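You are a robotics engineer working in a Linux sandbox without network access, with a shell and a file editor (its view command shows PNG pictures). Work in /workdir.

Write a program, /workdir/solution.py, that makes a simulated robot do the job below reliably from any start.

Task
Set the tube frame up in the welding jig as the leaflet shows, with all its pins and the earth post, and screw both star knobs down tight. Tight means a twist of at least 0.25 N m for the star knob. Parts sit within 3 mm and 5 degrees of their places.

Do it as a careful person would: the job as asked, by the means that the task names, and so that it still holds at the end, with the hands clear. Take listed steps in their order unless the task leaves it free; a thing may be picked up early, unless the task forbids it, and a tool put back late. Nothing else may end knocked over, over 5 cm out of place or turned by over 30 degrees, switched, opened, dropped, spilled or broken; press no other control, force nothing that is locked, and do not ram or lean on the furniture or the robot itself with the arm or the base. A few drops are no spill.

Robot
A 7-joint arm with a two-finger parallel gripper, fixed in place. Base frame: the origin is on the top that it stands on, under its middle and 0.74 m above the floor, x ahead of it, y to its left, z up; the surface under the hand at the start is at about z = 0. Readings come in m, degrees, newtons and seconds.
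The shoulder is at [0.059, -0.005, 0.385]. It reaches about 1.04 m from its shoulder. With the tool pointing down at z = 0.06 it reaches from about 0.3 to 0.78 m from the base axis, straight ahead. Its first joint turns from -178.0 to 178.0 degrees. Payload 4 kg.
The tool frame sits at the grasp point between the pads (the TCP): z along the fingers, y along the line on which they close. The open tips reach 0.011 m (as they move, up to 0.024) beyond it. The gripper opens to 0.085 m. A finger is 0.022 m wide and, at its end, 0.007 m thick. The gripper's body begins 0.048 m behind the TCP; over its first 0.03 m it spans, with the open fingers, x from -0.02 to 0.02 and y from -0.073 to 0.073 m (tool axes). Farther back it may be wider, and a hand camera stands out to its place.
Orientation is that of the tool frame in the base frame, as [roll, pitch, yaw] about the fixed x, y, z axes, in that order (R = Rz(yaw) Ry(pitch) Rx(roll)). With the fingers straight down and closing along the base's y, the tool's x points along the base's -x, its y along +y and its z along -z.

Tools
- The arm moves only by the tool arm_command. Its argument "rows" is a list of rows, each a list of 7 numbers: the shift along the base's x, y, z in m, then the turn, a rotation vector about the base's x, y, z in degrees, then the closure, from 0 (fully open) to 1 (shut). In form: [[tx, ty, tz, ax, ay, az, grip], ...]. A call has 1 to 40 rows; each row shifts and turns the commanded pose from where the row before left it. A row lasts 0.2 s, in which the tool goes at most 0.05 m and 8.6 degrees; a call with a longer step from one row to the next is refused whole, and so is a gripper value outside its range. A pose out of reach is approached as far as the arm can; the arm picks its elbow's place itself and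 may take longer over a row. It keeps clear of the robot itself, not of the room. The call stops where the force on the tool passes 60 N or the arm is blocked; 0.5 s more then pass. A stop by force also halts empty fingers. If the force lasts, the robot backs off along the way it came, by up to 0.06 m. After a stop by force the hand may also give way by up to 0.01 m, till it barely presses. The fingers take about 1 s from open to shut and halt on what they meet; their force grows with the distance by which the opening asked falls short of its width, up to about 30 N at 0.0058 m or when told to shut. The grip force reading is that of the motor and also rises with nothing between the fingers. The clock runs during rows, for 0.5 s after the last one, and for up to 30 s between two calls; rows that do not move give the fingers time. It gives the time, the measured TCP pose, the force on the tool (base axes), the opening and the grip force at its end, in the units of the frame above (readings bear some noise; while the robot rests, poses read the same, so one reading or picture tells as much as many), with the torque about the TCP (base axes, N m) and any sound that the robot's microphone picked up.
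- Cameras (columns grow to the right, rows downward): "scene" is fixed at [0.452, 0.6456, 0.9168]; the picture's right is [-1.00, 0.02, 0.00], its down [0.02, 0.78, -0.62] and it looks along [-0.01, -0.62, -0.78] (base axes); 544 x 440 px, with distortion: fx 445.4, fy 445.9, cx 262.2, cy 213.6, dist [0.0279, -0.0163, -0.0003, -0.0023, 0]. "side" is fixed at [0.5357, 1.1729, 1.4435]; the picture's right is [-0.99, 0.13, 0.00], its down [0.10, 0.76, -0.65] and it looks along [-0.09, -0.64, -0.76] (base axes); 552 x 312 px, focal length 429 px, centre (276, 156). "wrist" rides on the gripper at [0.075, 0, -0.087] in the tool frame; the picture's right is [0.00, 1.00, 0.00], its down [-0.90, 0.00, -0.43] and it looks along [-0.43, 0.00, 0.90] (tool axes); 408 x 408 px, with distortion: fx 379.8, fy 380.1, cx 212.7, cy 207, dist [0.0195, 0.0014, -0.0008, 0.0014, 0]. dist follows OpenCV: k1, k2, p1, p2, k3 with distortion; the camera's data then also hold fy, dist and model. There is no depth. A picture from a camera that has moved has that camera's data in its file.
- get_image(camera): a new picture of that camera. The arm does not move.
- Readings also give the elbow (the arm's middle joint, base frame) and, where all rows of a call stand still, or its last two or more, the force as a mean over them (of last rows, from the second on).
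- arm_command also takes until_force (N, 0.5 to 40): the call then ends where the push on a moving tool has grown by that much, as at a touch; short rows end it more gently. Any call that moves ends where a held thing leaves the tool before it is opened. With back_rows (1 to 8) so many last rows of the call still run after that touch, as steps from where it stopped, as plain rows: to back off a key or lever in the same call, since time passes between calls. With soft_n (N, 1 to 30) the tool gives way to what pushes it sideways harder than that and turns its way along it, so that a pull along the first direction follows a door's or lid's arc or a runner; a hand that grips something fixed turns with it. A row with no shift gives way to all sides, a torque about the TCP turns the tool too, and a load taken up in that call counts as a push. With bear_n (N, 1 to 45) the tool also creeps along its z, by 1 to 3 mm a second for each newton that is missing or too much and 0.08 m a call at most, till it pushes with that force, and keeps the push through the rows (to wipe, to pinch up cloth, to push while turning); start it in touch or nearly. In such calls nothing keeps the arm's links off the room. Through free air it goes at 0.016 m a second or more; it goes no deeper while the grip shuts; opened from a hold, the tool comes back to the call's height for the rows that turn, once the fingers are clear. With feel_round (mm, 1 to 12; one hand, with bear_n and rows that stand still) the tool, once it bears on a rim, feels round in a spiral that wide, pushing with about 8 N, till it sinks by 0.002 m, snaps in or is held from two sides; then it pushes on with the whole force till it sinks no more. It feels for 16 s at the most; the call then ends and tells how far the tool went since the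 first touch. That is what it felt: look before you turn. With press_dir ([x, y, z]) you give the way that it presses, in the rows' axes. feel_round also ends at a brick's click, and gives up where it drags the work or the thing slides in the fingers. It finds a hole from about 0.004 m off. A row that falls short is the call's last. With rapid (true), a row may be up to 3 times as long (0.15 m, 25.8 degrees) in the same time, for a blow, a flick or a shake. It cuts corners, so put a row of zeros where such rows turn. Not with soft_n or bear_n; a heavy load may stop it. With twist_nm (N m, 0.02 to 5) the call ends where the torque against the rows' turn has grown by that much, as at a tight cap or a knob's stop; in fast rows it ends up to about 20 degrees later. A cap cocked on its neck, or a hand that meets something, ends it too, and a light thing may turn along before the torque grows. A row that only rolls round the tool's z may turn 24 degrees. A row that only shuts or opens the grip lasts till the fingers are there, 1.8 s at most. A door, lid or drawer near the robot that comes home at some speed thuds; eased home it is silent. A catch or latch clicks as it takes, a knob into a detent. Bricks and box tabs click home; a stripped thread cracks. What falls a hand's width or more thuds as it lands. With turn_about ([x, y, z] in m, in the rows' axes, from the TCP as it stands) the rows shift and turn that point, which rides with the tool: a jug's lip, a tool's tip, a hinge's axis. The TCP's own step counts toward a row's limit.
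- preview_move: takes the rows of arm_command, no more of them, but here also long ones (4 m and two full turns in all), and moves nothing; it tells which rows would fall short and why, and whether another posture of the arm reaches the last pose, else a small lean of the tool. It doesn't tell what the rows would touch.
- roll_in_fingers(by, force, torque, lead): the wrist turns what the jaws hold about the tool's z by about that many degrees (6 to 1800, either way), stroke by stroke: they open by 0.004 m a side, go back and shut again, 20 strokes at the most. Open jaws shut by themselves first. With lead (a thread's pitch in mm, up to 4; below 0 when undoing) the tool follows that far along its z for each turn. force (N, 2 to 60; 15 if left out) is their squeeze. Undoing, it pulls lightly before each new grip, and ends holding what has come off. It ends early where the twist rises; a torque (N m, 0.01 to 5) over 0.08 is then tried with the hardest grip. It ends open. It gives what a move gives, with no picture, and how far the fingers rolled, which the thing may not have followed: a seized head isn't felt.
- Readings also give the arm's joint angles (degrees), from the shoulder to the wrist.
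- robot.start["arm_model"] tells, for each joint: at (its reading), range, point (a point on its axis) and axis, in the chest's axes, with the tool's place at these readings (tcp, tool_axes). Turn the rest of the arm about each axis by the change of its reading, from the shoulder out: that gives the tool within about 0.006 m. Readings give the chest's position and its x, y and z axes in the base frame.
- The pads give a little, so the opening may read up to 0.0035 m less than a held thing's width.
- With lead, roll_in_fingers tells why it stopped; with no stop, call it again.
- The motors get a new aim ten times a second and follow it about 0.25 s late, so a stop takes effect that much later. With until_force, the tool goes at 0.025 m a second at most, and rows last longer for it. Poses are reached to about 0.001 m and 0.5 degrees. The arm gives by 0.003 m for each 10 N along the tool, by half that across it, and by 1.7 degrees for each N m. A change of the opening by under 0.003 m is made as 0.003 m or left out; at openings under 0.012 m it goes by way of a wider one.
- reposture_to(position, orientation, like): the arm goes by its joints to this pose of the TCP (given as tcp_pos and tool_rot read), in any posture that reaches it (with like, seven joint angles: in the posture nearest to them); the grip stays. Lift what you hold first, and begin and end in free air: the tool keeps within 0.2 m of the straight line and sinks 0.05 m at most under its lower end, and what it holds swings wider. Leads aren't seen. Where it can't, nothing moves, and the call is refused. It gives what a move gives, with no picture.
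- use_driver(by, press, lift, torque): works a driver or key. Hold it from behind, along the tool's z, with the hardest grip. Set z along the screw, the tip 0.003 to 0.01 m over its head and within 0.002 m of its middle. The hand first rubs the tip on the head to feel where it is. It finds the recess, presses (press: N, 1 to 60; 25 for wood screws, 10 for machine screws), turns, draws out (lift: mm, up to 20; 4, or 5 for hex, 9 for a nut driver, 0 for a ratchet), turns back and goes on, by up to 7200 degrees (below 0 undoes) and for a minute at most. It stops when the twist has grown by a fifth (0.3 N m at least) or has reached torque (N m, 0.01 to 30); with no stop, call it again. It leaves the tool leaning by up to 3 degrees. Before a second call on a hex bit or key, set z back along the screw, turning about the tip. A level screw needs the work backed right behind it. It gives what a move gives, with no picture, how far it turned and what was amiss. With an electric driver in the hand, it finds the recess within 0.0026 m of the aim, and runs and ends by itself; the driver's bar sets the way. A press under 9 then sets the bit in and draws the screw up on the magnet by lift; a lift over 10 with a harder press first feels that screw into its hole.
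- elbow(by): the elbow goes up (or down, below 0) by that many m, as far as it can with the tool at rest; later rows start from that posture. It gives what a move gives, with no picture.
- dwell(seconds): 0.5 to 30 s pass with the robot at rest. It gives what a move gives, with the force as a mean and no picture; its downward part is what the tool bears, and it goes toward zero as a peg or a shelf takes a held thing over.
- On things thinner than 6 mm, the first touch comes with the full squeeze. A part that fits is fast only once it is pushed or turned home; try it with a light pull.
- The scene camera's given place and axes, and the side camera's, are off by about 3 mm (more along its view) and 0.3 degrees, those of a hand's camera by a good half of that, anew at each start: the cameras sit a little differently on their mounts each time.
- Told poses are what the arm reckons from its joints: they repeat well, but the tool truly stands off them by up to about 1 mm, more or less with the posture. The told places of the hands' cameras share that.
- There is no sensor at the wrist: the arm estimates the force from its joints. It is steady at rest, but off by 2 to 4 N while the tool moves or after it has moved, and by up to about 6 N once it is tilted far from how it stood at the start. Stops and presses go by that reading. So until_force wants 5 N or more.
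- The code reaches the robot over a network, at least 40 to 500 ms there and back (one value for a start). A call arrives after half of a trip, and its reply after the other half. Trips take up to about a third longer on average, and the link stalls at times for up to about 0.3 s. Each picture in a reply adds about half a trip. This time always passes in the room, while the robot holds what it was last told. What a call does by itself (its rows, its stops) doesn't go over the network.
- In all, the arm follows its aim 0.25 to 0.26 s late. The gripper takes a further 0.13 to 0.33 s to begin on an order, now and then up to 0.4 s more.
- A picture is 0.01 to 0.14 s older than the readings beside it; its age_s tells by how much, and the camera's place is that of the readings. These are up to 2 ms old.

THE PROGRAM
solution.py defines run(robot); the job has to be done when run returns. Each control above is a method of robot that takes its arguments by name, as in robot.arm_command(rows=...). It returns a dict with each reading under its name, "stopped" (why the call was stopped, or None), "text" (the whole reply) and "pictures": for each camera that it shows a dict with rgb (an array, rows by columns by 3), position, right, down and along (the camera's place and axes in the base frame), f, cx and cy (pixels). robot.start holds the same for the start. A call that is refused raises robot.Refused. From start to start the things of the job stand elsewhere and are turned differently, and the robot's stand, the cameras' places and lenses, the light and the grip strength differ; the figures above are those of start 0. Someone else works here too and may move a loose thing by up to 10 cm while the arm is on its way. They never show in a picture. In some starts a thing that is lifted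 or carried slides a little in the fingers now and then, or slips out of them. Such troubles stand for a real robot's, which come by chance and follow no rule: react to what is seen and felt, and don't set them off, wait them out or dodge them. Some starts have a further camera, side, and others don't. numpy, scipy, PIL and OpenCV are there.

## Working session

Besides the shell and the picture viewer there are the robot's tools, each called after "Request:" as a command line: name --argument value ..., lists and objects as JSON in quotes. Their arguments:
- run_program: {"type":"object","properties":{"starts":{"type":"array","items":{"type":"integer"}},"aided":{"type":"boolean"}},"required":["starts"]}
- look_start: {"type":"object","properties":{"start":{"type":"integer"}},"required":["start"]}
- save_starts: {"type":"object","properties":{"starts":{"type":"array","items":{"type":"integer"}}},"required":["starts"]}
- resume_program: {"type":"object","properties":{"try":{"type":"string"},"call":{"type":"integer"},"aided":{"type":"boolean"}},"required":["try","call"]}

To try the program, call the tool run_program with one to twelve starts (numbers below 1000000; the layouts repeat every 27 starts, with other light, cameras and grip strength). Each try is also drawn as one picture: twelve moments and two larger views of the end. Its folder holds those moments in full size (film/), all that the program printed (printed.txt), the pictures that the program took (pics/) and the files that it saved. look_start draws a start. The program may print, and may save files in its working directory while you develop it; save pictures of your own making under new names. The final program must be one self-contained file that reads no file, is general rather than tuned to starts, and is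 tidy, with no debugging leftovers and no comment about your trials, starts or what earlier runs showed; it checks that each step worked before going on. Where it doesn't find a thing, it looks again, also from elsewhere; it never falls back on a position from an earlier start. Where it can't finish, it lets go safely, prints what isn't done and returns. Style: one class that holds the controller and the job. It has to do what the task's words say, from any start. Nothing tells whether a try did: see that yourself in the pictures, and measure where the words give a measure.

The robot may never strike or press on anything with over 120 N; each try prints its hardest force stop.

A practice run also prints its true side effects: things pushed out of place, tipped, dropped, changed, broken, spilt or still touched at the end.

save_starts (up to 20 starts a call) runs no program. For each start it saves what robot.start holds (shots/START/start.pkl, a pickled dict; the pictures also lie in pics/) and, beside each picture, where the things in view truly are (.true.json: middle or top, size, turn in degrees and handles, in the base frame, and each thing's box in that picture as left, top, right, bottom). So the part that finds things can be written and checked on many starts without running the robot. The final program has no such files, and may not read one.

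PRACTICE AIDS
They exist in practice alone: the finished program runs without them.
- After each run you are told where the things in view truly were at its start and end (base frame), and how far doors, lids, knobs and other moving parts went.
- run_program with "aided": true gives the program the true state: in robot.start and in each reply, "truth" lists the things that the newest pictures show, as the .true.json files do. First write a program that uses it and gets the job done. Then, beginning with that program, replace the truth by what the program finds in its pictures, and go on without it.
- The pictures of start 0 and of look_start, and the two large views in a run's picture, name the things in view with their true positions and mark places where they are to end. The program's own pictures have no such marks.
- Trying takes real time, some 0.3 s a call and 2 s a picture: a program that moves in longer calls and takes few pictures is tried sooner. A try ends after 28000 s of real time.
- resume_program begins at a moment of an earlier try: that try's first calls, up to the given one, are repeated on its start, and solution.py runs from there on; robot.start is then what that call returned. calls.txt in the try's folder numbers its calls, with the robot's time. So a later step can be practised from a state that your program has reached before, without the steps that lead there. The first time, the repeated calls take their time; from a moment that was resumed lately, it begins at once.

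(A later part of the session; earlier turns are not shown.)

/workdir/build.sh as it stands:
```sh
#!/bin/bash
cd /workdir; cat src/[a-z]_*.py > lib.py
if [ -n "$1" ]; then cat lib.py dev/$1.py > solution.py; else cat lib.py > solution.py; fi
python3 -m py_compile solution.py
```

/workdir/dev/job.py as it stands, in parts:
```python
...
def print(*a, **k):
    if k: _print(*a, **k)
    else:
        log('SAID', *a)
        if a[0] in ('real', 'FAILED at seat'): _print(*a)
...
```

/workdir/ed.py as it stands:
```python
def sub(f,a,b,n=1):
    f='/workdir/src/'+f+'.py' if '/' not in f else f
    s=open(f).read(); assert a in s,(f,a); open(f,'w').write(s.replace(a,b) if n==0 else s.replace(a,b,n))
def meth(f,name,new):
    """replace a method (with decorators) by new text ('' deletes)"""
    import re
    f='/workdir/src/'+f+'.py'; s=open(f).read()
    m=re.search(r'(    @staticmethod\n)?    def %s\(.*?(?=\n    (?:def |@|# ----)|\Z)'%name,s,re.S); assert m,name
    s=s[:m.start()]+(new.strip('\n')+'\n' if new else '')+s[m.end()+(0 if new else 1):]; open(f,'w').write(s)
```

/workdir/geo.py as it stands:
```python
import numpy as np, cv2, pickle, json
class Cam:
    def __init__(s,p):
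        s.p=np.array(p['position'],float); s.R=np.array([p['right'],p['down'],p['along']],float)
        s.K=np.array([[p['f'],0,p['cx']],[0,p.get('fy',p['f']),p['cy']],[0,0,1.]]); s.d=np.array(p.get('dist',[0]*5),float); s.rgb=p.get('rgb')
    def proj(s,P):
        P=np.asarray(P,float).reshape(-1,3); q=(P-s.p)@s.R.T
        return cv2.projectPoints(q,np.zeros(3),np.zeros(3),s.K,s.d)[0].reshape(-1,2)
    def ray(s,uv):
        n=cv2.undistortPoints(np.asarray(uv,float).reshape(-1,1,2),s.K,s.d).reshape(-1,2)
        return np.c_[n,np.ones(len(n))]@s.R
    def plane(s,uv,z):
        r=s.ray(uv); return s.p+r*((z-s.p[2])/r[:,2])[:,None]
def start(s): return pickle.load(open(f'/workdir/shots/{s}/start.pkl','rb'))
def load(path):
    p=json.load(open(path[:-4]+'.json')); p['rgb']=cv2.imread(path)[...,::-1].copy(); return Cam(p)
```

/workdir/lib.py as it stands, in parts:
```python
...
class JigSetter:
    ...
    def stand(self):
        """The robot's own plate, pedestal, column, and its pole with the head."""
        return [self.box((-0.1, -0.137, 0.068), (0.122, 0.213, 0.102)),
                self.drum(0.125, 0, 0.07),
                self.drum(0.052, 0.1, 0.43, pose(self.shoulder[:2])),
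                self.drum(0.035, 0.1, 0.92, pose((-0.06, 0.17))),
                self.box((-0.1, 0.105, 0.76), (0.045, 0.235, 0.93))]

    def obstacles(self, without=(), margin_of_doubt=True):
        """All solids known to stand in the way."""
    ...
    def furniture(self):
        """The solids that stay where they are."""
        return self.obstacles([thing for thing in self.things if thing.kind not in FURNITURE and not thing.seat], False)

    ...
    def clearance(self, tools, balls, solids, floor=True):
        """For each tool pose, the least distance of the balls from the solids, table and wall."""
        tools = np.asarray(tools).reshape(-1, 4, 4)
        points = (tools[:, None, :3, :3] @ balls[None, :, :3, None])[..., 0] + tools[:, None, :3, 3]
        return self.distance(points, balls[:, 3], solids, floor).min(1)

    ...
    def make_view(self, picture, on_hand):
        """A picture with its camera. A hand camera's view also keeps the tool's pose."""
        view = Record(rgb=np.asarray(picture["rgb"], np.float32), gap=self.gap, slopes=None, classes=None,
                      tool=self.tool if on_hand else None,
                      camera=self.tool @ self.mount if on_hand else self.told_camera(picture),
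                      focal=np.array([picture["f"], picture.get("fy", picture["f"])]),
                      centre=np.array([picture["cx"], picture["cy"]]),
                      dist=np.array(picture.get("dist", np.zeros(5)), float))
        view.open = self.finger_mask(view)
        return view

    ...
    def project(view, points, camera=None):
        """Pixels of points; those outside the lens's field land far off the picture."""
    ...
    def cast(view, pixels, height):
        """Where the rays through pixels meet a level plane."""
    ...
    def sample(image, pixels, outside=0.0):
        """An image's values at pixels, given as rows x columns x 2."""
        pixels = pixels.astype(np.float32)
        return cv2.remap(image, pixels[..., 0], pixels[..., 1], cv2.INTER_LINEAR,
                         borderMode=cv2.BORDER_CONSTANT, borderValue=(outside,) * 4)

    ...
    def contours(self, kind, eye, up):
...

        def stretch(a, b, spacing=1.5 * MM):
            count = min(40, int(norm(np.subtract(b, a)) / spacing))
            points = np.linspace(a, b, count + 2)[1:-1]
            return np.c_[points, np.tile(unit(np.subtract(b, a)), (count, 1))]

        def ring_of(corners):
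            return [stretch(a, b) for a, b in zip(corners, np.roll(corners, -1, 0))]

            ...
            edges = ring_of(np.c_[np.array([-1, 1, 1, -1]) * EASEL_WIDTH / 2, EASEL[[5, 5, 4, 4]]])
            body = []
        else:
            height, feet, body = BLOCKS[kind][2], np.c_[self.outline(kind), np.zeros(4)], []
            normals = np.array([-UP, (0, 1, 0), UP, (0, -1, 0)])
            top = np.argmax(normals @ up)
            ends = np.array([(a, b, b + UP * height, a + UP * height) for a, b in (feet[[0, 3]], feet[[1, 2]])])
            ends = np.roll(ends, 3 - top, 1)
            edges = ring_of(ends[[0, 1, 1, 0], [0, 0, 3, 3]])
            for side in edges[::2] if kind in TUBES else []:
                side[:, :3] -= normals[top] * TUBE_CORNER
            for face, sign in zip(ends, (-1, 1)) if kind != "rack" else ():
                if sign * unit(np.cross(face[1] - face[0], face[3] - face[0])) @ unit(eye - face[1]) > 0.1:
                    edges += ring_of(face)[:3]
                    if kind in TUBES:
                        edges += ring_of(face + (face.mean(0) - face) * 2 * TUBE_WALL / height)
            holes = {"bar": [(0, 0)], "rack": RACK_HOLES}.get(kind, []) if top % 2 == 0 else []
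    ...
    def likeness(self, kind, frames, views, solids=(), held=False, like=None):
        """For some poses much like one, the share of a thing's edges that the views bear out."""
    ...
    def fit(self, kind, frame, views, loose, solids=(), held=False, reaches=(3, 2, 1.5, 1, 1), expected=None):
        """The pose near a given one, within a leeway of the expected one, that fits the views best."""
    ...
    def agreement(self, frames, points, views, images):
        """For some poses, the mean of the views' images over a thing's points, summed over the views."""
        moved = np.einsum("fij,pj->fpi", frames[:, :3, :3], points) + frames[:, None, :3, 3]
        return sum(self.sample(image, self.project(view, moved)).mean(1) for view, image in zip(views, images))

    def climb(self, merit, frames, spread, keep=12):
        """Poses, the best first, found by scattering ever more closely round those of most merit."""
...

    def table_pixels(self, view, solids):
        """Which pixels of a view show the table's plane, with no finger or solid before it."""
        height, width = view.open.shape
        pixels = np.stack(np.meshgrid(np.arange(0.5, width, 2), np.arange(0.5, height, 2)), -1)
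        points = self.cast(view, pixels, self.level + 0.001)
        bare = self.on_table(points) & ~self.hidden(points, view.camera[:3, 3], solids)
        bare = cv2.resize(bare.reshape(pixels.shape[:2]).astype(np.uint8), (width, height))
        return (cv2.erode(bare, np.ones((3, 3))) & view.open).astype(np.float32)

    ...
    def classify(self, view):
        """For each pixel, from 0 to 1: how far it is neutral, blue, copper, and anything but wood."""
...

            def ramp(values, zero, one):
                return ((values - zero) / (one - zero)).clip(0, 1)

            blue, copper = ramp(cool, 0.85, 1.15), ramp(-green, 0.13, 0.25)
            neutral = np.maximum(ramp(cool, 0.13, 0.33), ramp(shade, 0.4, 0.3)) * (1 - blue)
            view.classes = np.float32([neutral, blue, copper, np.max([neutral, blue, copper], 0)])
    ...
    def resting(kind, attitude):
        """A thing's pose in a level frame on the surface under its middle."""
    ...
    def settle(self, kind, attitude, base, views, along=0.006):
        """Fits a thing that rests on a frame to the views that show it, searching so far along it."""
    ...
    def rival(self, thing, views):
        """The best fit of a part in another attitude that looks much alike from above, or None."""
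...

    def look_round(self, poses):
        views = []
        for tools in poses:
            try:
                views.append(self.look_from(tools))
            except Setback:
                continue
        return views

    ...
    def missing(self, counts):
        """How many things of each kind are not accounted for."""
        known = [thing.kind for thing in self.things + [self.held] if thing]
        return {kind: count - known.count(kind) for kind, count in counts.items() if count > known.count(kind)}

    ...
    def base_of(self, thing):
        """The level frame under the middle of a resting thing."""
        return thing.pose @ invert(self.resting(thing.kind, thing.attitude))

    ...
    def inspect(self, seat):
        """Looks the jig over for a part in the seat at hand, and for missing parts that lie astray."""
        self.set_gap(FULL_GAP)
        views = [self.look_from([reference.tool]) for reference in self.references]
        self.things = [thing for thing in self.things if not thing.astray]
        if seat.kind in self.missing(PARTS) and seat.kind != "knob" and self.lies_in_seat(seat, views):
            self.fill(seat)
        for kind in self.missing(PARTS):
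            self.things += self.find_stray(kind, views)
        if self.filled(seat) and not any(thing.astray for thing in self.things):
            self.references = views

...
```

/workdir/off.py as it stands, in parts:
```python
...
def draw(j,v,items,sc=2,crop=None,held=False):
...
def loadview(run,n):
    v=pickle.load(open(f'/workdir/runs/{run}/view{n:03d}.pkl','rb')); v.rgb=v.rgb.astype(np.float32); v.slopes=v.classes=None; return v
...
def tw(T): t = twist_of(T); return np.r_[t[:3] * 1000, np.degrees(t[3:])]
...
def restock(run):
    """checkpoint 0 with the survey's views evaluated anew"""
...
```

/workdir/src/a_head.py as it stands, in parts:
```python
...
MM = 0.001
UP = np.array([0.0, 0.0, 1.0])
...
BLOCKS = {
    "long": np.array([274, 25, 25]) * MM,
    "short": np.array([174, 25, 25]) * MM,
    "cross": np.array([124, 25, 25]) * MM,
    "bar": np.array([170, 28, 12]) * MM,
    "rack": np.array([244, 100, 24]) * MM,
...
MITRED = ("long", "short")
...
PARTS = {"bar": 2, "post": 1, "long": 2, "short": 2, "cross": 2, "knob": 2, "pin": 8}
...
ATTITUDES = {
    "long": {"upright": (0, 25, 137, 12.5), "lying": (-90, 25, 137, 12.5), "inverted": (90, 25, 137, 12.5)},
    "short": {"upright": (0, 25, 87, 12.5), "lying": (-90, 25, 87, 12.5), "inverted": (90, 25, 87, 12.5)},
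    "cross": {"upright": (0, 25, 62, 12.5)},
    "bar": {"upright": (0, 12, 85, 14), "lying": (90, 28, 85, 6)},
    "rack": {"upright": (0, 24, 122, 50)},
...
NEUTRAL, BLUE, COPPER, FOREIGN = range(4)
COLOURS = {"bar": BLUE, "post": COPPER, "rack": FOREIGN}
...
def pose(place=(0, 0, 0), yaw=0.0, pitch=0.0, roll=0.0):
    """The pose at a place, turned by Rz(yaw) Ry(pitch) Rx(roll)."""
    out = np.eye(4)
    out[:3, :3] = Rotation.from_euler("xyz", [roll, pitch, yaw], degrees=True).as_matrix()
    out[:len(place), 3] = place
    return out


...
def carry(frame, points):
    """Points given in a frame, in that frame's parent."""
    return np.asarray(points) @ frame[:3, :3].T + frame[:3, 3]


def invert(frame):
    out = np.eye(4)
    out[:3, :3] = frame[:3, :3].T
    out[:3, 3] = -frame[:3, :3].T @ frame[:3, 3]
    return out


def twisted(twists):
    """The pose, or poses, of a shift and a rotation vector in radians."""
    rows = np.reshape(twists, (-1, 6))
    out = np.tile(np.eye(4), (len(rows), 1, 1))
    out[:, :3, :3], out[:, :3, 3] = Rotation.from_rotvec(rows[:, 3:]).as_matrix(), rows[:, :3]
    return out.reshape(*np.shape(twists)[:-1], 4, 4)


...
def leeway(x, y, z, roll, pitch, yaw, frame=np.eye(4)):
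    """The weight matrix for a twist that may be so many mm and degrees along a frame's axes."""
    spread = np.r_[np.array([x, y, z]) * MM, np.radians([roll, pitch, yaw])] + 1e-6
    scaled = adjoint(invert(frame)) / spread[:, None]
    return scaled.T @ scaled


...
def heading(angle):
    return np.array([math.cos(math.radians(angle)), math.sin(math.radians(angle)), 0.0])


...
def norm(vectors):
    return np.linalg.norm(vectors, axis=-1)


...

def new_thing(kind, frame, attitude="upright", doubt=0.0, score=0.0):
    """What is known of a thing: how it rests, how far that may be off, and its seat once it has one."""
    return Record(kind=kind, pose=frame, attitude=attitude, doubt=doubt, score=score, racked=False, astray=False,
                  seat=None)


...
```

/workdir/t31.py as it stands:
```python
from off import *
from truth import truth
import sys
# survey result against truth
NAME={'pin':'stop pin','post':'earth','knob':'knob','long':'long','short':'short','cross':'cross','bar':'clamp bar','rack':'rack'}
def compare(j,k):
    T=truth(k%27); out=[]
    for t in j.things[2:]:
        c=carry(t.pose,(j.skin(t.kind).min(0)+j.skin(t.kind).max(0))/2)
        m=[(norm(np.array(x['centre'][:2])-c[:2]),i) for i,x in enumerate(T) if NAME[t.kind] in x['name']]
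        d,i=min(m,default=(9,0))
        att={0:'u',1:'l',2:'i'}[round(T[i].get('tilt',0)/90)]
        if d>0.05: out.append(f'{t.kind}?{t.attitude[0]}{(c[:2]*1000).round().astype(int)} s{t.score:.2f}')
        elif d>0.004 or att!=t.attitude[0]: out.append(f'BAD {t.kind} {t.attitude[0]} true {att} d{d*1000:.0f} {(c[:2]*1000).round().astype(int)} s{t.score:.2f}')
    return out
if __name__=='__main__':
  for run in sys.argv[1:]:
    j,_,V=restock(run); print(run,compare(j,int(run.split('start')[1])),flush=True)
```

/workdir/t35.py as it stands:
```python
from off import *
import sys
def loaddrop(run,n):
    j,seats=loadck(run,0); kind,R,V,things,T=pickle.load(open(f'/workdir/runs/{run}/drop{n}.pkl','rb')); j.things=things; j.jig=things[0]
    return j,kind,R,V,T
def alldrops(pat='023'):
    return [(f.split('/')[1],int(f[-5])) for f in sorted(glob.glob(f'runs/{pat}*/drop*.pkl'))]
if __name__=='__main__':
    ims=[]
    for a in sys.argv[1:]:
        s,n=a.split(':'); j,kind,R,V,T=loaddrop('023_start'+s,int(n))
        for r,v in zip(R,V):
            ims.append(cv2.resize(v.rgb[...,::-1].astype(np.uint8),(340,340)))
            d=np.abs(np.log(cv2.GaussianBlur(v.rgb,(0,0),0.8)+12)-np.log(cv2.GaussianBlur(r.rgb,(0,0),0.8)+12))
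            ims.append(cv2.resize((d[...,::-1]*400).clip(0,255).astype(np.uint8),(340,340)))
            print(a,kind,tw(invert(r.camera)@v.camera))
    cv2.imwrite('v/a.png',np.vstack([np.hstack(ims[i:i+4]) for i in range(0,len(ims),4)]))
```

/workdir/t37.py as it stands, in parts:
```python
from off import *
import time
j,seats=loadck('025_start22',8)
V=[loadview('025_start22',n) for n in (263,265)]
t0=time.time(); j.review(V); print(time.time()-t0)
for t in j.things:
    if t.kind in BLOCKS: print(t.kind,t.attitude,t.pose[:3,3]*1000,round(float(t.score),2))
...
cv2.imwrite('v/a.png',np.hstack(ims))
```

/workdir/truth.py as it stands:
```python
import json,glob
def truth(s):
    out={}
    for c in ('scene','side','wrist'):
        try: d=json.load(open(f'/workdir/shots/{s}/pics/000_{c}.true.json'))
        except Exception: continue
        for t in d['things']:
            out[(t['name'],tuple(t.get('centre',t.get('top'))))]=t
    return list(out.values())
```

View /workdir/v/a.png

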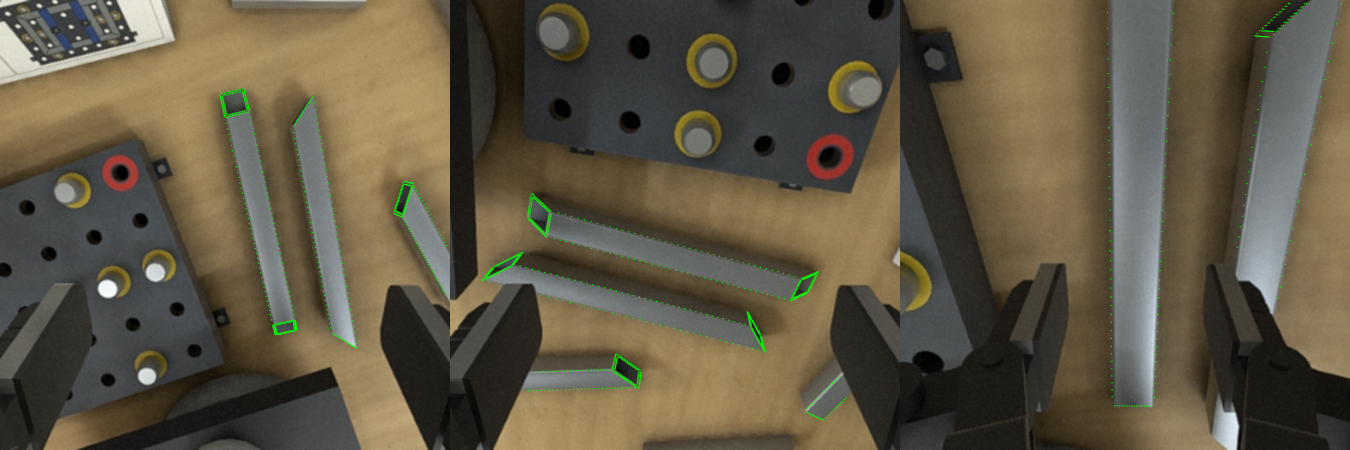

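```bash
cd /workdir && cat > t38.py <<'E'
from off import *
import sys,re
from t31 import compare
for run in sys.argv[1:]:
    j,seats,V=restock(run); m=[]
    for t in j.things:
        if t.kind in MITRED: m.append(round(float(j.likeness(t.kind,t.pose,V,j.furniture())[0]-j.rival(t,V).score),2))
    L=open(f'runs/{run}/log.txt').read().split('\n'); h=[]
    for i,l in enumerate(L):
        if re.match(r'RELOC .*(long|short)',l):
            n=int(L[i-1].split()[0][1:]); v=loadview(run,n); p=np.array([float(x) for x in l.split('[')[1].split(']')[0].split()])/1000
            j.things=v.things; t=min([t for t in v.things if t.kind in MITRED],key=lambda t:norm(t.pose[:3,3]-p))
            s=j.settle(t.kind,t.attitude,j.base_of(t),[v]).score; h.append((round(float(s),2),round(float(s-j.rival(t,[v]).score),2)))
    j,seats,V=restock(run)
    print(run[4:],[x for x in compare(j,int(run.split('start')[1])) if '?' not in x or x.split('?')[1][0]!='u'],j.missing(PARTS),m,h,flush=True)
E
export OMP_NUM_THREADS=1; python3 t38.py 025_start{0,3,4,7,8,10} > /tmp/a1 & python3 t38.py 025_start{11,14,20,22,25,26} > /tmp/a2; wait; cat /tmp/a1 /tmp/a2
```

```text
start0 [] {} [0.16, 0.12, 0.13, 0.16] [(0.51, 0.11), (0.65, -0.01), (0.69, 0.08), (0.62, 0.23), (0.61, 0.18)]
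start3 [] {} [0.09, 0.12, 0.08, 0.06] [(0.58, 0.15), (0.64, 0.13), (0.59, 0.21), (0.69, 0.23)]
start4 [] {} [0.12, 0.08, 0.02, 0.1] [(0.62, 0.04), (0.58, 0.14), (0.6, 0.21), (0.66, 0.18)]
start7 [] {} [0.12, 0.06, 0.13, 0.13] [(0.66, 0.12), (0.63, 0.13), (0.61, 0.16), (0.65, 0.16)]
start8 [] {} [0.12, 0.07, 0.11, 0.02] [(0.49, 0.09), (0.62, 0.2), (0.55, 0.2), (0.59, 0.16)]
start10 ['BAD long i true u d2 [255 -74] s1.31'] {} [0.15, 0.16, 0.12, -0.03] [(0.61, 0.06), (0.56, 0.11), (0.56, 0.07), (0.62, 0.17), (0.59, 0.12), (0.61, 0.13)]
start11 [] {} [0.18, 0.16, 0.11, 0.08] [(0.52, 0.12), (0.51, 0.03), (0.47, 0.12), (0.48, 0.12), (0.59, 0.21), (0.58, 0.25)]
start14 [] {} [0.12, 0.1, 0.06, 0.11] [(0.56, 0.1), (0.5, 0.11), (0.55, 0.12), (0.58, 0.16)]
start20 [] {} [0.07, 0.1, 0.16, 0.08] [(0.63, 0.13), (0.63, 0.08), (0.63, 0.21), (0.69, 0.18)]
start22 [] {} [0.11, 0.13, 0.12, 0.09] [(0.5, 0.06), (0.39, -0.08), (0.51, 0.08), (0.6, 0.08), (0.53, 0.09), (0.6, 0.22), (0.6, 0.23), (0.64, 0.19), (0.64, 0.18), (0.59, 0.11), (0.59, 0.11), (0.61, 0.12), (0.61, 0.11), (0.6, 0.11)]
start25 [] {} [0.12, 0.11, 0.08, 0.06] [(0.55, 0.06), (0.55, 0.09), (0.48, 0.1), (0.64, 0.23)]
start26 [] {} [0.1, 0.08, 0.02, 0.07] [(0.61, 0.07), (0.6, 0.07), (0.55, 0.12), (0.6, 0.16)]
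```

```bash
cd /workdir && python3 - <<'E'
from ed import *
sub('e_fit','''        def ring_of(corners):
            return [stretch(a, b) for a, b in zip(corners, np.roll(corners, -1, 0))]''','''        def ring_of(corners, spacing=1.5 * MM):
            return [stretch(a, b, spacing) for a, b in zip(corners, np.roll(corners, -1, 0))]''')
sub('e_fit','def stretch(a, b, spacing=1.5 * MM):','def stretch(a, b, spacing=1.5 * MM):')
sub('e_fit','ring_of(ends[[0, 1, 1, 0], [0, 0, 3, 3]])','ring_of(ends[[0, 1, 1, 0], [0, 0, 3, 3]], 0.6 * MM)')
E
./build.sh; export OMP_NUM_THREADS=1; python3 t38.py 025_start{0,4,8,10} > /tmp/a1 & python3 t38.py 025_start{11,22,25,26} > /tmp/a2; wait; cat /tmp/a1 /tmp/a2;  python3 t37.py | grep "^  \|^0"
```

```text
start0 [] {} [0.25, 0.19, 0.22, 0.26] [(0.54, 0.19), (0.65, -0.01), (0.68, 0.16), (0.63, 0.3), (0.62, 0.27)]
start4 [] {} [0.23, 0.11, 0.18, 0.21] [(0.63, 0.05), (0.6, 0.22), (0.62, 0.3), (0.65, 0.27)]
start8 [] {} [0.22, 0.15, 0.21, 0.11] [(0.5, 0.16), (0.64, 0.26), (0.59, 0.29), (0.59, 0.22)]
start10 [] {} [0.23, 0.21, 0.21, 0.11] [(0.6, 0.09), (0.59, 0.16), (0.56, 0.14), (0.61, 0.25), (0.6, 0.21), (0.62, 0.22)]
start11 [] {} [0.28, 0.27, 0.21, 0.17] [(0.54, 0.19), (0.52, 0.04), (0.49, 0.2), (0.49, 0.19), (0.62, 0.3), (0.62, 0.33)]
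start22 [] {} [0.19, 0.19, 0.2, 0.2] [(0.5, 0.11), (0.36, -0.11), (0.52, 0.16), (0.61, 0.17), (0.54, 0.14), (0.62, 0.3), (0.64, 0.33), (0.63, 0.27), (0.64, 0.26), (0.59, 0.2), (0.59, 0.2), (0.61, 0.22), (0.61, 0.2), (0.6, 0.2)]
start25 [] {} [0.18, 0.19, 0.19, 0.17] [(0.55, 0.11), (0.55, 0.14), (0.49, 0.17), (0.65, 0.32)]
start26 [] {} [0.18, 0.17, 0.13, 0.15] [(0.6, 0.15), (0.59, 0.13), (0.56, 0.19), (0.59, 0.24)]
   upright [ 241.5203 -171.3501    0.0219] 1.53 [0.629]
   lying [ 274.5743 -100.4088   12.5219] 1.44 [0.5804]
   upright [ 270.3541 -112.8871    0.0219] 1.29 [0.4974]
   inverted [ 269.1185 -125.6475   12.5219] 1.28 [0.4148]
   inverted [ 240.2794 -183.4347   12.5219] 1.26 [0.4148]
   lying [ 244.4435 -159.0908   12.5219] 1.08 [0.2301]
   inverted [ 123.367  -273.2801   12.5219] 0.86 [0.4632]
   upright [ 136.0161 -283.9972    0.0219] 0.69 [0.2652]
   lying [ 130.9992 -297.1873   12.5219] 0.68 [0.2833]
0.4625596680438399 0.3377211068634263
0.4873046875 0.9177328432181349 [ 12.7589 423.9272   7.0118 -24.9224 -29.4036  96.175 ] [  26.9923  446.5655   34.0624  -86.6747 -102.2596   54.3724] 0.033 (array([[ 62.3345,  75.1289,  -5.903 ,  80.7331, -41.498 ,  68.2365,  65.4192]]), array([0.3349]))
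```

```bash
cd /workdir && python3 - <<'E'
from ed import *
sub('d_view','gap=self.gap, slopes=None, classes=None,\n','gap=self.gap, slopes=None, classes=None,\n                      before=None, things=[],\n')
sub('f_find','''    def table_pixels(self, view, solids):
        """Which pixels of a view show the table's plane, with no finger or solid before it."""
        height, width = view.open.shape
        pixels = np.stack(np.meshgrid(np.arange(0.5, width, 2), np.arange(0.5, height, 2)), -1)
''','''    def table_pixels(self, view, solids):
        """Which pixels of a view show the table's plane, with no finger or solid before it."""
        height, width = view.open.shape
        pixels = np.stack(np.meshgrid(np.arange(0.5, width, 2), np.arange(0.5, height, 2)), -1)
''')
sub('f_find','''            def ramp(values, zero, one):
                return ((values - zero) / (one - zero)).clip(0, 1)

''','')
sub('a_head','def new_thing(','''def ramp(values, zero, one):
    return ((values - zero) / (one - zero)).clip(0, 1)


def new_thing(''')
meth('h_handle','find_stray','')
sub('f_find','    def look_round(self, poses):','''    def novelty(self, view, colour):
        """For each pixel, from -1 to 1: how far it shows a colour that nothing known accounts for.

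        On the bare table the colour tells that; elsewhere it takes a change since an earlier view.
        """
        shown, sure = self.classify(view)[colour], self.table_pixels(view, self.obstacles((), False))
        if view.before is not None:
            pixels = np.stack(np.meshgrid(*[np.arange(size) for size in sure.shape[::-1]]), -1)
            pixels = self.project(view.before, self.cast(view, pixels, self.jig.pose[2, 3])).reshape(pixels.shape)
            now, then = [np.log(cv2.GaussianBlur(rgb, (0, 0), 0.8) + 12) for rgb in (view.rgb, self.sample(view.before.rgb, pixels))]
            now -= np.median(now - then, axis=(0, 1))
            near = np.ones((3, 3))
            change = np.maximum(now - cv2.dilate(then, near), cv2.erode(then, near) - now).max(-1)
            shown = np.minimum(shown, np.maximum(sure, ramp(change, 0.05, 0.2)))
            old = self.table_pixels(view, self.obstacles(view.before.things, False)[len(self.stand()):])
            sure = np.maximum(sure, old * cv2.erode(self.sample(view.before.open, pixels), near))
        return np.float32((2 * shown - 1) * sure)

    def stray_seeds(self, kind, attitude, views, images):
        """Resting frames, level or not, that put what shows of a part on the news in some views."""
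        top, length, width = np.array(ATTITUDES[kind][attitude][1:]) * MM
        angles = np.radians(np.arange(0, 360, 30))
        if length == width:
            rim = np.c_[np.cos(angles), np.sin(angles)]
        else:
            rim = np.array([(x, y) for x in np.linspace(-1, 1, 3 + 6 * (kind in BLOCKS)) for y in (-1, 0, 1) if abs(x) == 1 or y])
        inside, outside = [np.c_[rim * half, np.full(len(rim), top)] for half in ((length - 0.004, width - 0.003), (length + 0.008, width + 0.008))]
        inside = np.vstack([inside, inside * (0.9, 0.1, 1)])
        skin = carry(self.resting(kind, attitude), self.skin(kind))
        balls, solids = np.c_[skin, np.zeros(len(skin))][::1 + len(skin) // 50], self.obstacles((), False)
        spots = []
        for view, image in zip(views, images):
            pixels = np.argwhere(cv2.erode(image, np.ones((5, 5))) > 0)[:, ::-1]
            for height in np.arange(0, 0.11, 0.006) if len(pixels) else ():
                spots += list(self.cast(view, self.dice.choice(pixels, 200), self.level + top + height))
        if not spots:
            return np.zeros((0, 4, 4))
        turns = Rotation.from_euler("xyz", self.dice.normal(size=(len(spots), 3)) * (4, 7, 999), degrees=True)
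        frames = twisted(np.c_[spots - turns.apply(self.dice.choice(inside, len(spots))), turns.as_rotvec()])

        def looks(trials):
            return (self.agreement(trials, inside, views, images) - 0.5 * self.agreement(trials, outside, views, images)) / len(views)

        def merit(trials):
            return looks(trials) + self.repose_of(trials, balls, solids)

        frames = frames[np.argsort(-looks(frames))[:600]]
        return self.climb(merit, frames, (4 + length / MM / 6, 4, 5, 4, 6, 4 + 0.4 / length), keep=16)

    def repose_of(self, frames, balls, solids):
        return 30 * np.minimum(self.clearance(frames, balls, solids) + 0.001, 0) - GRAV * frames[:, 2, 3] - LEAN * norm(frames[:, 2, :2])

    def look_round(self, poses):''')
E
./build.sh; cat > t39.py <<'E'
from t35 import *
import time
lib.GRAV=3; lib.LEAN=0.3
NAME={'pin':'stop pin','post':'earth','knob':'knob','long':'long','short':'short','cross':'cross','bar':'clamp bar'}
def prep(run,n):
    j,kind,R,V,T=loaddrop(run,n)
    for r,v in zip(R,V): v.before=r; r.things=j.things
    return j,kind,V,T
def centre(j,t): return carry(t.pose,(j.skin(t.kind).min(0)+j.skin(t.kind).max(0))/2)
if __name__=='__main__':
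    ims=[]
    for a in sys.argv[1:]:
        s,n=a.split(':'); j,kind,V,T=prep('023_start'+s,int(n)); t0=time.time()
        I=[j.novelty(v,COLOURS.get(kind,NEUTRAL)) for v in V]; out=[]
        for att in ATTITUDES[kind]:
            F=j.stray_seeds(kind,att,V,I)
            if len(F): out.append((kind,F[0]@j.resting(kind,att))); print(a,kind,att,tw(invert(j.jig.pose)@F[0]).round(),'%.1f'%(time.time()-t0))
        for v,i in zip(V,I):
            ims.append(cv2.resize(draw(j,v,out,1),(340,340))); ims.append(cv2.resize(cv2.cvtColor((i*127+128).astype(np.uint8),cv2.COLOR_GRAY2BGR),(340,340)))
    cv2.imwrite('v/a.png',np.vstack([np.hstack(ims[i:i+4]) for i in range(0,len(ims),4)]))
E
OMP_NUM_THREADS=1 python3 t39.py 15:3 4:3 22:2 4:1
```

```text
15:3 short upright [165.  32.   1.  -0.   0.  52.] 0.6
15:3 short lying [165.  31.   0.  -2.   1.  52.] 0.8
15:3 short inverted [165.  32.  -1.  -0.   0.  52.] 1.1
4:3 long upright [-17. 100.   3.   2.  -1. 167.] 0.5
4:3 long lying [-16.  97.   1.   0.   0. -11.] 0.8
4:3 long inverted [-17.  97.  -1.   0.   2. 168.] 1.0
22:2 knob upright [ 161.  145.  -41.   -0.   -0. -178.] 0.5
22:2 knob lying [159. 141. -40.  -1.   1. -67.] 0.6
22:2 knob inverted [ 164.  147.  -41.   -1.   -1. -178.] 0.8
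4:1 pin upright [-142.  -39.  -10.    2.   -0.  144.] 0.4
4:1 pin lying [-141.  -34.    3.   -0.    0. -126.] 0.6
4:1 pin inverted [-146.  -42.   -0.    2.   -3.  105.] 0.7
```

View /workdir/v/a.png

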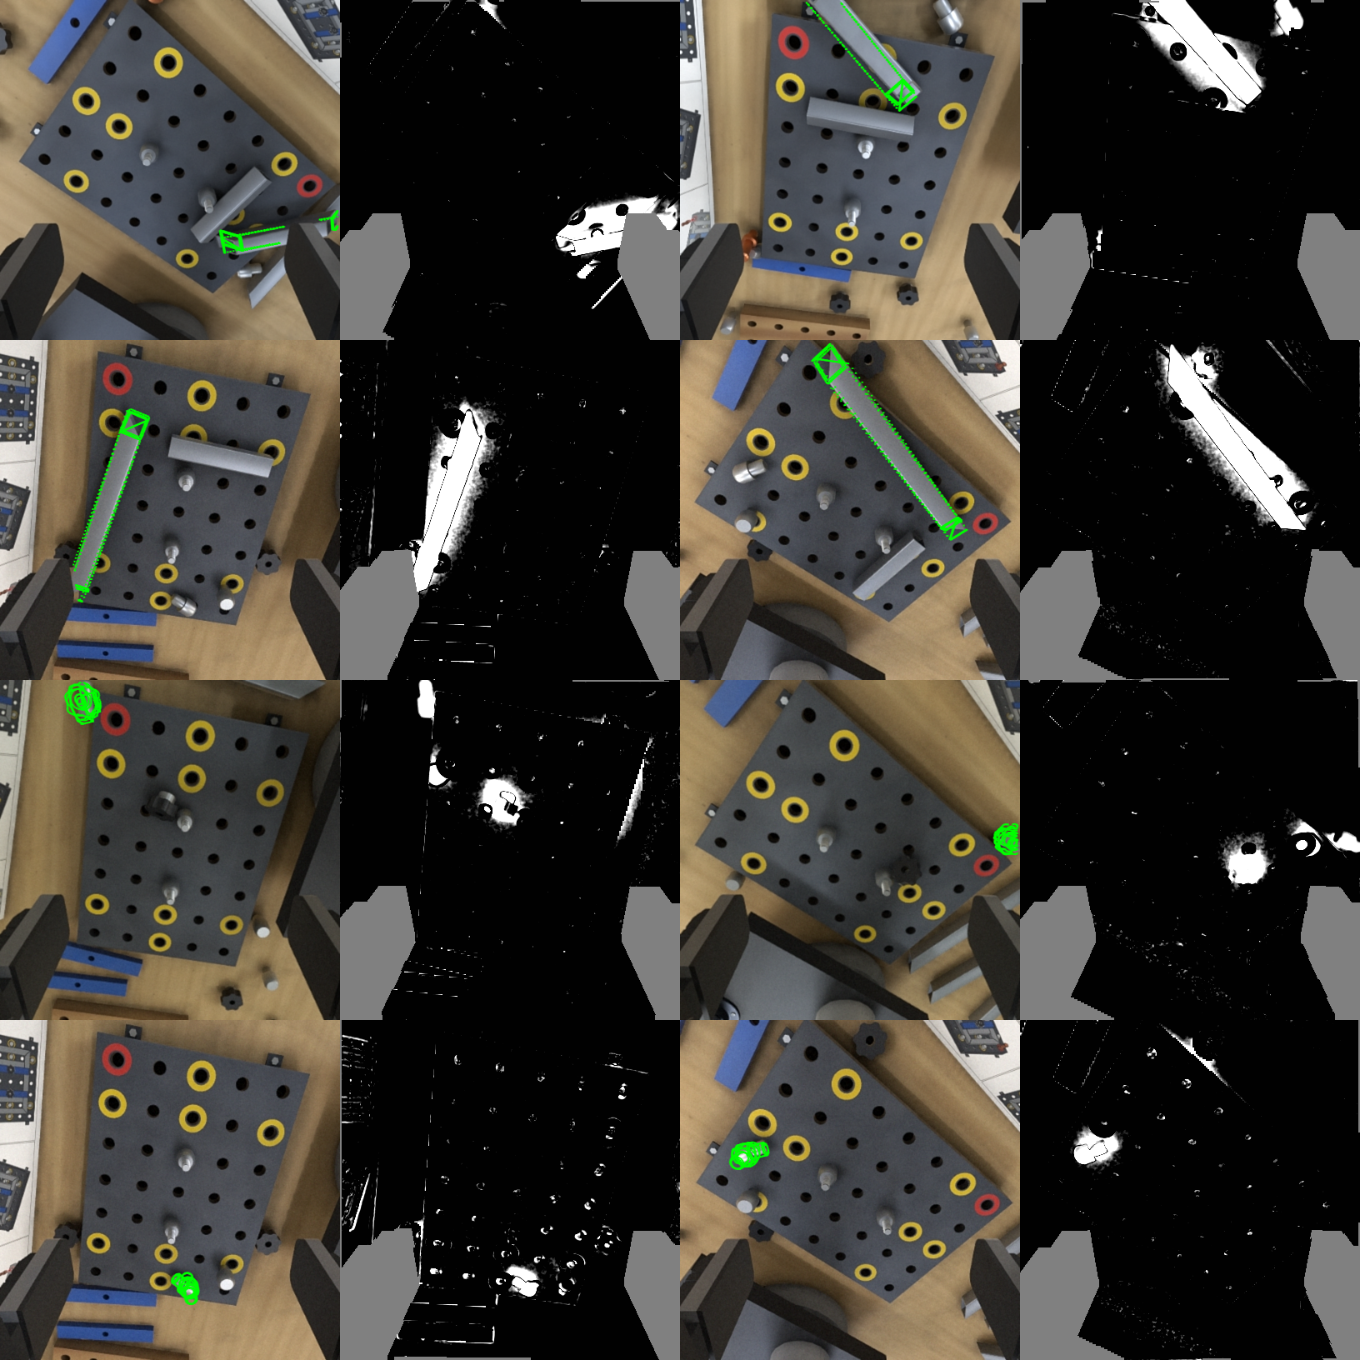

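```bash
cd /workdir && python3 - <<'E'
from ed import *
sub('f_find','''            change = np.maximum(now - cv2.dilate(then, near), cv2.erode(then, near) - now).max(-1)
''','''            change = np.maximum(now - cv2.dilate(then, near), (cv2.erode(then, near) - now) / 2.5).max(-1)
''')
meth('f_find','repose_of','')
meth('f_find','stray_seeds','''    def top_view(self, kind, attitude):
        """Points on what shows of a resting part from above, and points round that."""
        top, length, width = np.array(ATTITUDES[kind][attitude][1:]) * MM
        if length == width:
            rim = np.array([heading(angle) for angle in range(0, 360, 30)])
        else:
            rim = np.array([(x, y, 0) for x in np.linspace(-1, 1, 9) for y in (-1, 0, 1) if y or abs(x) == 1])
        inside = rim * (length - 0.004, width - 0.003, 0)
        return np.vstack([inside, inside * (0.9, 0.1, 0)]) + UP * top, rim * (length + 0.008, width + 0.008, 0) + UP * top

    def stray_merit(self, kind, attitude, views, images):
        """A measure for a part's resting frames: on the news in the images, low, level and in free room."""
        inside, outside = self.top_view(kind, attitude)
        skin = carry(self.resting(kind, attitude), self.skin(kind))
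        balls, solids = np.c_[skin, np.zeros(len(skin))][::1 + len(skin) // 50], self.obstacles((), False)

        def merit(bases):
            looks = self.agreement(bases, inside, views, images) - self.agreement(bases, outside, views, images) / 2
            clash = np.minimum(self.clearance(bases, balls, solids) + 0.001, 0)
            return looks / len(views) + 30 * clash - 3 * bases[:, 2, 3] - 0.3 * norm(bases[:, 2, :2])

        return merit

    def fit_stray(self, kind, attitude, spots, views, images):
        """The best fit of a part that rests anyhow, with its top on one of some spots."""
        merit, rest = self.stray_merit(kind, attitude, views, images), self.resting(kind, attitude)
        length, width = ATTITUDES[kind][attitude][2:]
        turns = Rotation.from_euler("xyz", self.dice.normal(size=(len(spots), 3)) * (4, 7, 999), degrees=True)
        places = spots - turns.apply(self.dice.choice(self.top_view(kind, attitude)[0], len(spots)))
        seed = self.climb(merit, twisted(np.c_[places, turns.as_rotvec()]), (4 + length / 6, 4, 5, 4, 6, 4 + 400 / length))[0]
        turns = (0,) if length == width else (0, 180) if kind in BLOCKS else range(0, 180, 15)
        fits = [self.settle(kind, attitude, seed @ pose(yaw=turn), views, 0.006 + length * MM / 12) for turn in turns]
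        fits, solids = sorted(fits, key=lambda thing: -thing.score)[:3], self.furniture()
        for thing in fits:
            spin = invert(rest) @ invert(self.base_of(thing)) @ thing.pose

            def both(bases):
                return 0.3 * merit(bases) + self.likeness(kind, bases @ rest @ spin, views, solids, like=thing.pose)

            for size in (1, 0.4):
                base = self.climb(both, self.base_of(thing)[None], np.array([3, 2, 3, 7, 100 / length + 1, 100 / length]) * size)[0]
                thing.pose = self.fit(kind, base @ rest, views, leeway(2, 2, 1, 2, 2, 4, invert(rest)), solids)
            thing.score, thing.astray = both(self.base_of(thing)[None])[0], True
        return max(fits, key=lambda thing: thing.score)

    def find_stray(self, kind, views):
        """The likeliest part of a kind that lies anywhere and anyhow in some views, or None."""
        images, found = [self.novelty(view, COLOURS.get(kind, NEUTRAL)) for view in views], []
        news = [np.argwhere(cv2.erode(image, np.ones((5, 5))) > 0)[:, ::-1] for image in images]
        spots = [self.cast(view, self.dice.choice(pixels, 100), self.level + height)
                 for view, pixels in zip(views, news) if len(pixels) for height in np.arange(0.012, 0.14, 0.004)]
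        spots = np.reshape(spots, (-1, 3))
        for _ in range(3):
            if len(spots):
                votes = sum(self.sample(image, self.project(view, spots)[None])[0] for view, image in zip(views, images))
                spots = spots[votes > 0.5]
            if len(spots) > 20:
                fits = [self.fit_stray(kind, attitude, self.dice.choice(spots, 2500), views, images) for attitude in ATTITUDES[kind]]
                found.append(max(fits, key=lambda thing: thing.score))
                spots = spots[norm((spots - self.base_of(found[-1])[:3, 3])[:, :2]) > 0.015 + ATTITUDES[kind]["upright"][2] * MM]
        return max(found, key=lambda thing: thing.score, default=None)
''')
E
./build.sh; cat > t40.py <<'E'
from t39 import *
res=[]
todo=alldrops()[int(sys.argv[1])::2]
for run,n in todo:
    j,kind,V,T=prep(run,n); t0=time.time()
    t=j.find_stray(kind,V)
    if t is None: print(run[9:],n,kind,'none'); continue
    c=centre(j,t); m=[x for x in T if NAME[kind] in x['name']]; x=min(m,key=lambda x:norm(np.array(x['centre'])-c),default=None)
    tl=math.degrees(math.acos(np.clip(t.pose[2,2],-1,1)))
    print(run[9:],n,kind,t.attitude[0],'s%.2f'%t.score,'e%.2f'%j.likeness(kind,t.pose,V,j.furniture())[0],'z%.0f'%(c[2]*1000),'tilt %.0f'%tl,'|',x and ((c-x['centre'])*1000).round().astype(int),x and x.get('tilt'),'%.0fs'%(time.time()-t0),flush=True)
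    res.append((run,n,t))
pickle.dump(res,open(f'/tmp/res{sys.argv[1]}.pkl','wb'))
E
export OMP_NUM_THREADS=1; python3 t40.py 0 > /tmp/a1 2>&1 & python3 t40.py 1 > /tmp/a2 2>&1; wait; cat /tmp/a1 /tmp/a2 | sort -k3,3 -s
```

```text
10 3 bar u s1.09 e0.73 z59 tilt 10 | [0 0 0] 170 4s
15 4 bar u s1.19 e0.79 z48 tilt 0 | [-1  0  2] 180 3s
19 2 bar l s1.04 e0.69 z54 tilt 90 | [0 0 0] 90 3s
21 4 bar u s1.15 e0.75 z46 tilt 0 | [1 0 0] 0 3s
3 2 bar u s1.16 e0.76 z46 tilt 0 | [0 0 0] 180 3s
14 4 bar u s1.13 e0.77 z45 tilt 0 | [ 0  0 -1] 0 3s
18 4 bar u s1.13 e0.76 z46 tilt 0 | [1 0 0] 180 3s
20 2 bar u s1.16 e0.77 z47 tilt 0 | [0 0 1] 0 4s
15 2 cross u s0.87 e0.54 z56 tilt 0 | [-1  1  0] 45 4s
18 3 cross u s1.07 e0.72 z54 tilt 1 | [1 0 1] 180 5s
8 2 cross u s1.14 e0.77 z57 tilt 1 | [1 0 4] 180 2s
3 3 cross u s0.94 e0.67 z55 tilt 13 | [-2 -1 -3] 61 2s
4 2 cross u s1.03 e0.69 z54 tilt 3 | [1 1 1] 0 4s
22 2 knob l s0.68 e0.35 z16 tilt 87 | None None 24s
8 4 knob u s0.47 e0.33 z16 tilt 2 | None None 14s
4 3 long u s1.00 e0.71 z52 tilt 0 | [ 0  0 -1] 0 6s
10 2 long u s1.02 e0.73 z52 tilt 0 | [ 1  0 -1] 0 7s
19 4 long u s0.98 e0.70 z53 tilt 1 | [0 0 0] 0 6s
10 1 pin i s0.87 e0.63 z60 tilt 177 | [0 0 0] 180 10s
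14 0 pin u s0.97 e0.59 z58 tilt 0 | [ 0 -1 -2] 0 6s
15 0 pin l s0.84 e0.48 z13 tilt 89 | [0 0 1] 90 14s
18 1 pin u s0.93 e0.53 z59 tilt 1 | [ 0 -1 -1] 0 12s
19 0 pin l s0.90 e0.53 z53 tilt 88 | [1 0 1] 90 9s
2 0 pin l s0.83 e0.42 z12 tilt 90 | [0 0 0] 90 13s
20 1 pin l s0.86 e0.53 z52 tilt 91 | [0 0 0] 90 14s
21 1 pin l s0.94 e0.56 z52 tilt 89 | [0 0 0] 90 5s
3 0 pin u s0.95 e0.56 z61 tilt 1 | [0 0 1] 0 5s
4 1 pin l s0.81 e0.49 z53 tilt 90 | [ 1 -1  1] 91 14s
8 0 pin l s0.81 e0.47 z54 tilt 81 | [-1  0  3] 80 5s
14 1 pin i s0.87 e0.50 z58 tilt 179 | [ 0  0 -2] 180 5s
15 1 pin i s0.77 e0.42 z20 tilt 179 | [-7  5  8] 90 13s
18 0 pin l s0.59 e0.41 z13 tilt 90 | [ 0 -1  1] 90 8s
19 1 pin u s0.77 e0.53 z12 tilt 8 | [ -3  -1 -48] 0 7s
20 0 pin u s0.95 e0.57 z61 tilt 2 | [0 0 1] 0 5s
21 0 pin u s0.98 e0.59 z60 tilt 0 | [ 0 -1  0] 0 6s
22 0 pin u s0.96 e0.58 z60 tilt 2 | [ 1 -1  0] 0 10s
3 1 pin u s0.92 e0.52 z60 tilt 1 | [0 0 0] 0 9s
4 0 pin u s0.87 e0.51 z57 tilt 1 | [-2  0 -3] 0 13s
8 1 pin u s0.93 e0.53 z62 tilt 1 | [0 0 2] 0 8s
2 4 post l s0.65 e0.45 z18 tilt 89 | None None 13s
20 4 post i s0.66 e0.31 z31 tilt 178 | None None 6s
10 4 post u s0.66 e0.46 z31 tilt 0 | None None 15s
18 2 post l s0.53 e0.35 z17 tilt 105 | None None 11s
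22 4 post l s0.84 e0.40 z12 tilt 92 | None None 19s
14 2 short l s0.90 e0.66 z51 tilt 89 | [ 0  0 -2] 90 7s
3 4 short i s0.57 e0.36 z54 tilt 92 | [-2  6 -2] 45 7s
15 3 short i s0.85 e0.69 z55 tilt 87 | [ 20 -14   2] 90 11s
2 2 short u s0.92 e0.68 z53 tilt 1 | [1 0 0] 0 16s
21 2 short u s0.93 e0.75 z13 tilt 2 | [0 1 0] 180 17s
4 4 short u s0.96 e0.69 z52 tilt 1 | [ 0  1 -1] 0 18s
```

```bash
cd /workdir && cat > t41.py <<'E'
from t39 import *
res=pickle.load(open('/tmp/res0.pkl','rb'))+pickle.load(open('/tmp/res1.pkl','rb'))
ims=[]
for run,n,t in res:
    if t.kind in sys.argv[1:] or f'{run[9:]}:{n}' in sys.argv[1:]:
        j,kind,V,T=prep(run,n)
        for v in V:
            im=cv2.resize(draw(j,v,[(t.kind,t.pose)],3,(centre(j,t),55)),(225,225)); cv2.putText(im,f'{run[9:]}:{n} {t.score:.2f}',(3,13),0,.45,(255,255,255)); ims.append(im)
while len(ims)%6: ims.append(ims[0]*0)
cv2.imwrite('v/a.png',np.vstack([np.hstack(ims[i:i+6]) for i in range(0,len(ims),6)]))
E
python3 t41.py post knob 15:2 3:3 3:4 15:1 19:1
```

```text
(no output)
```

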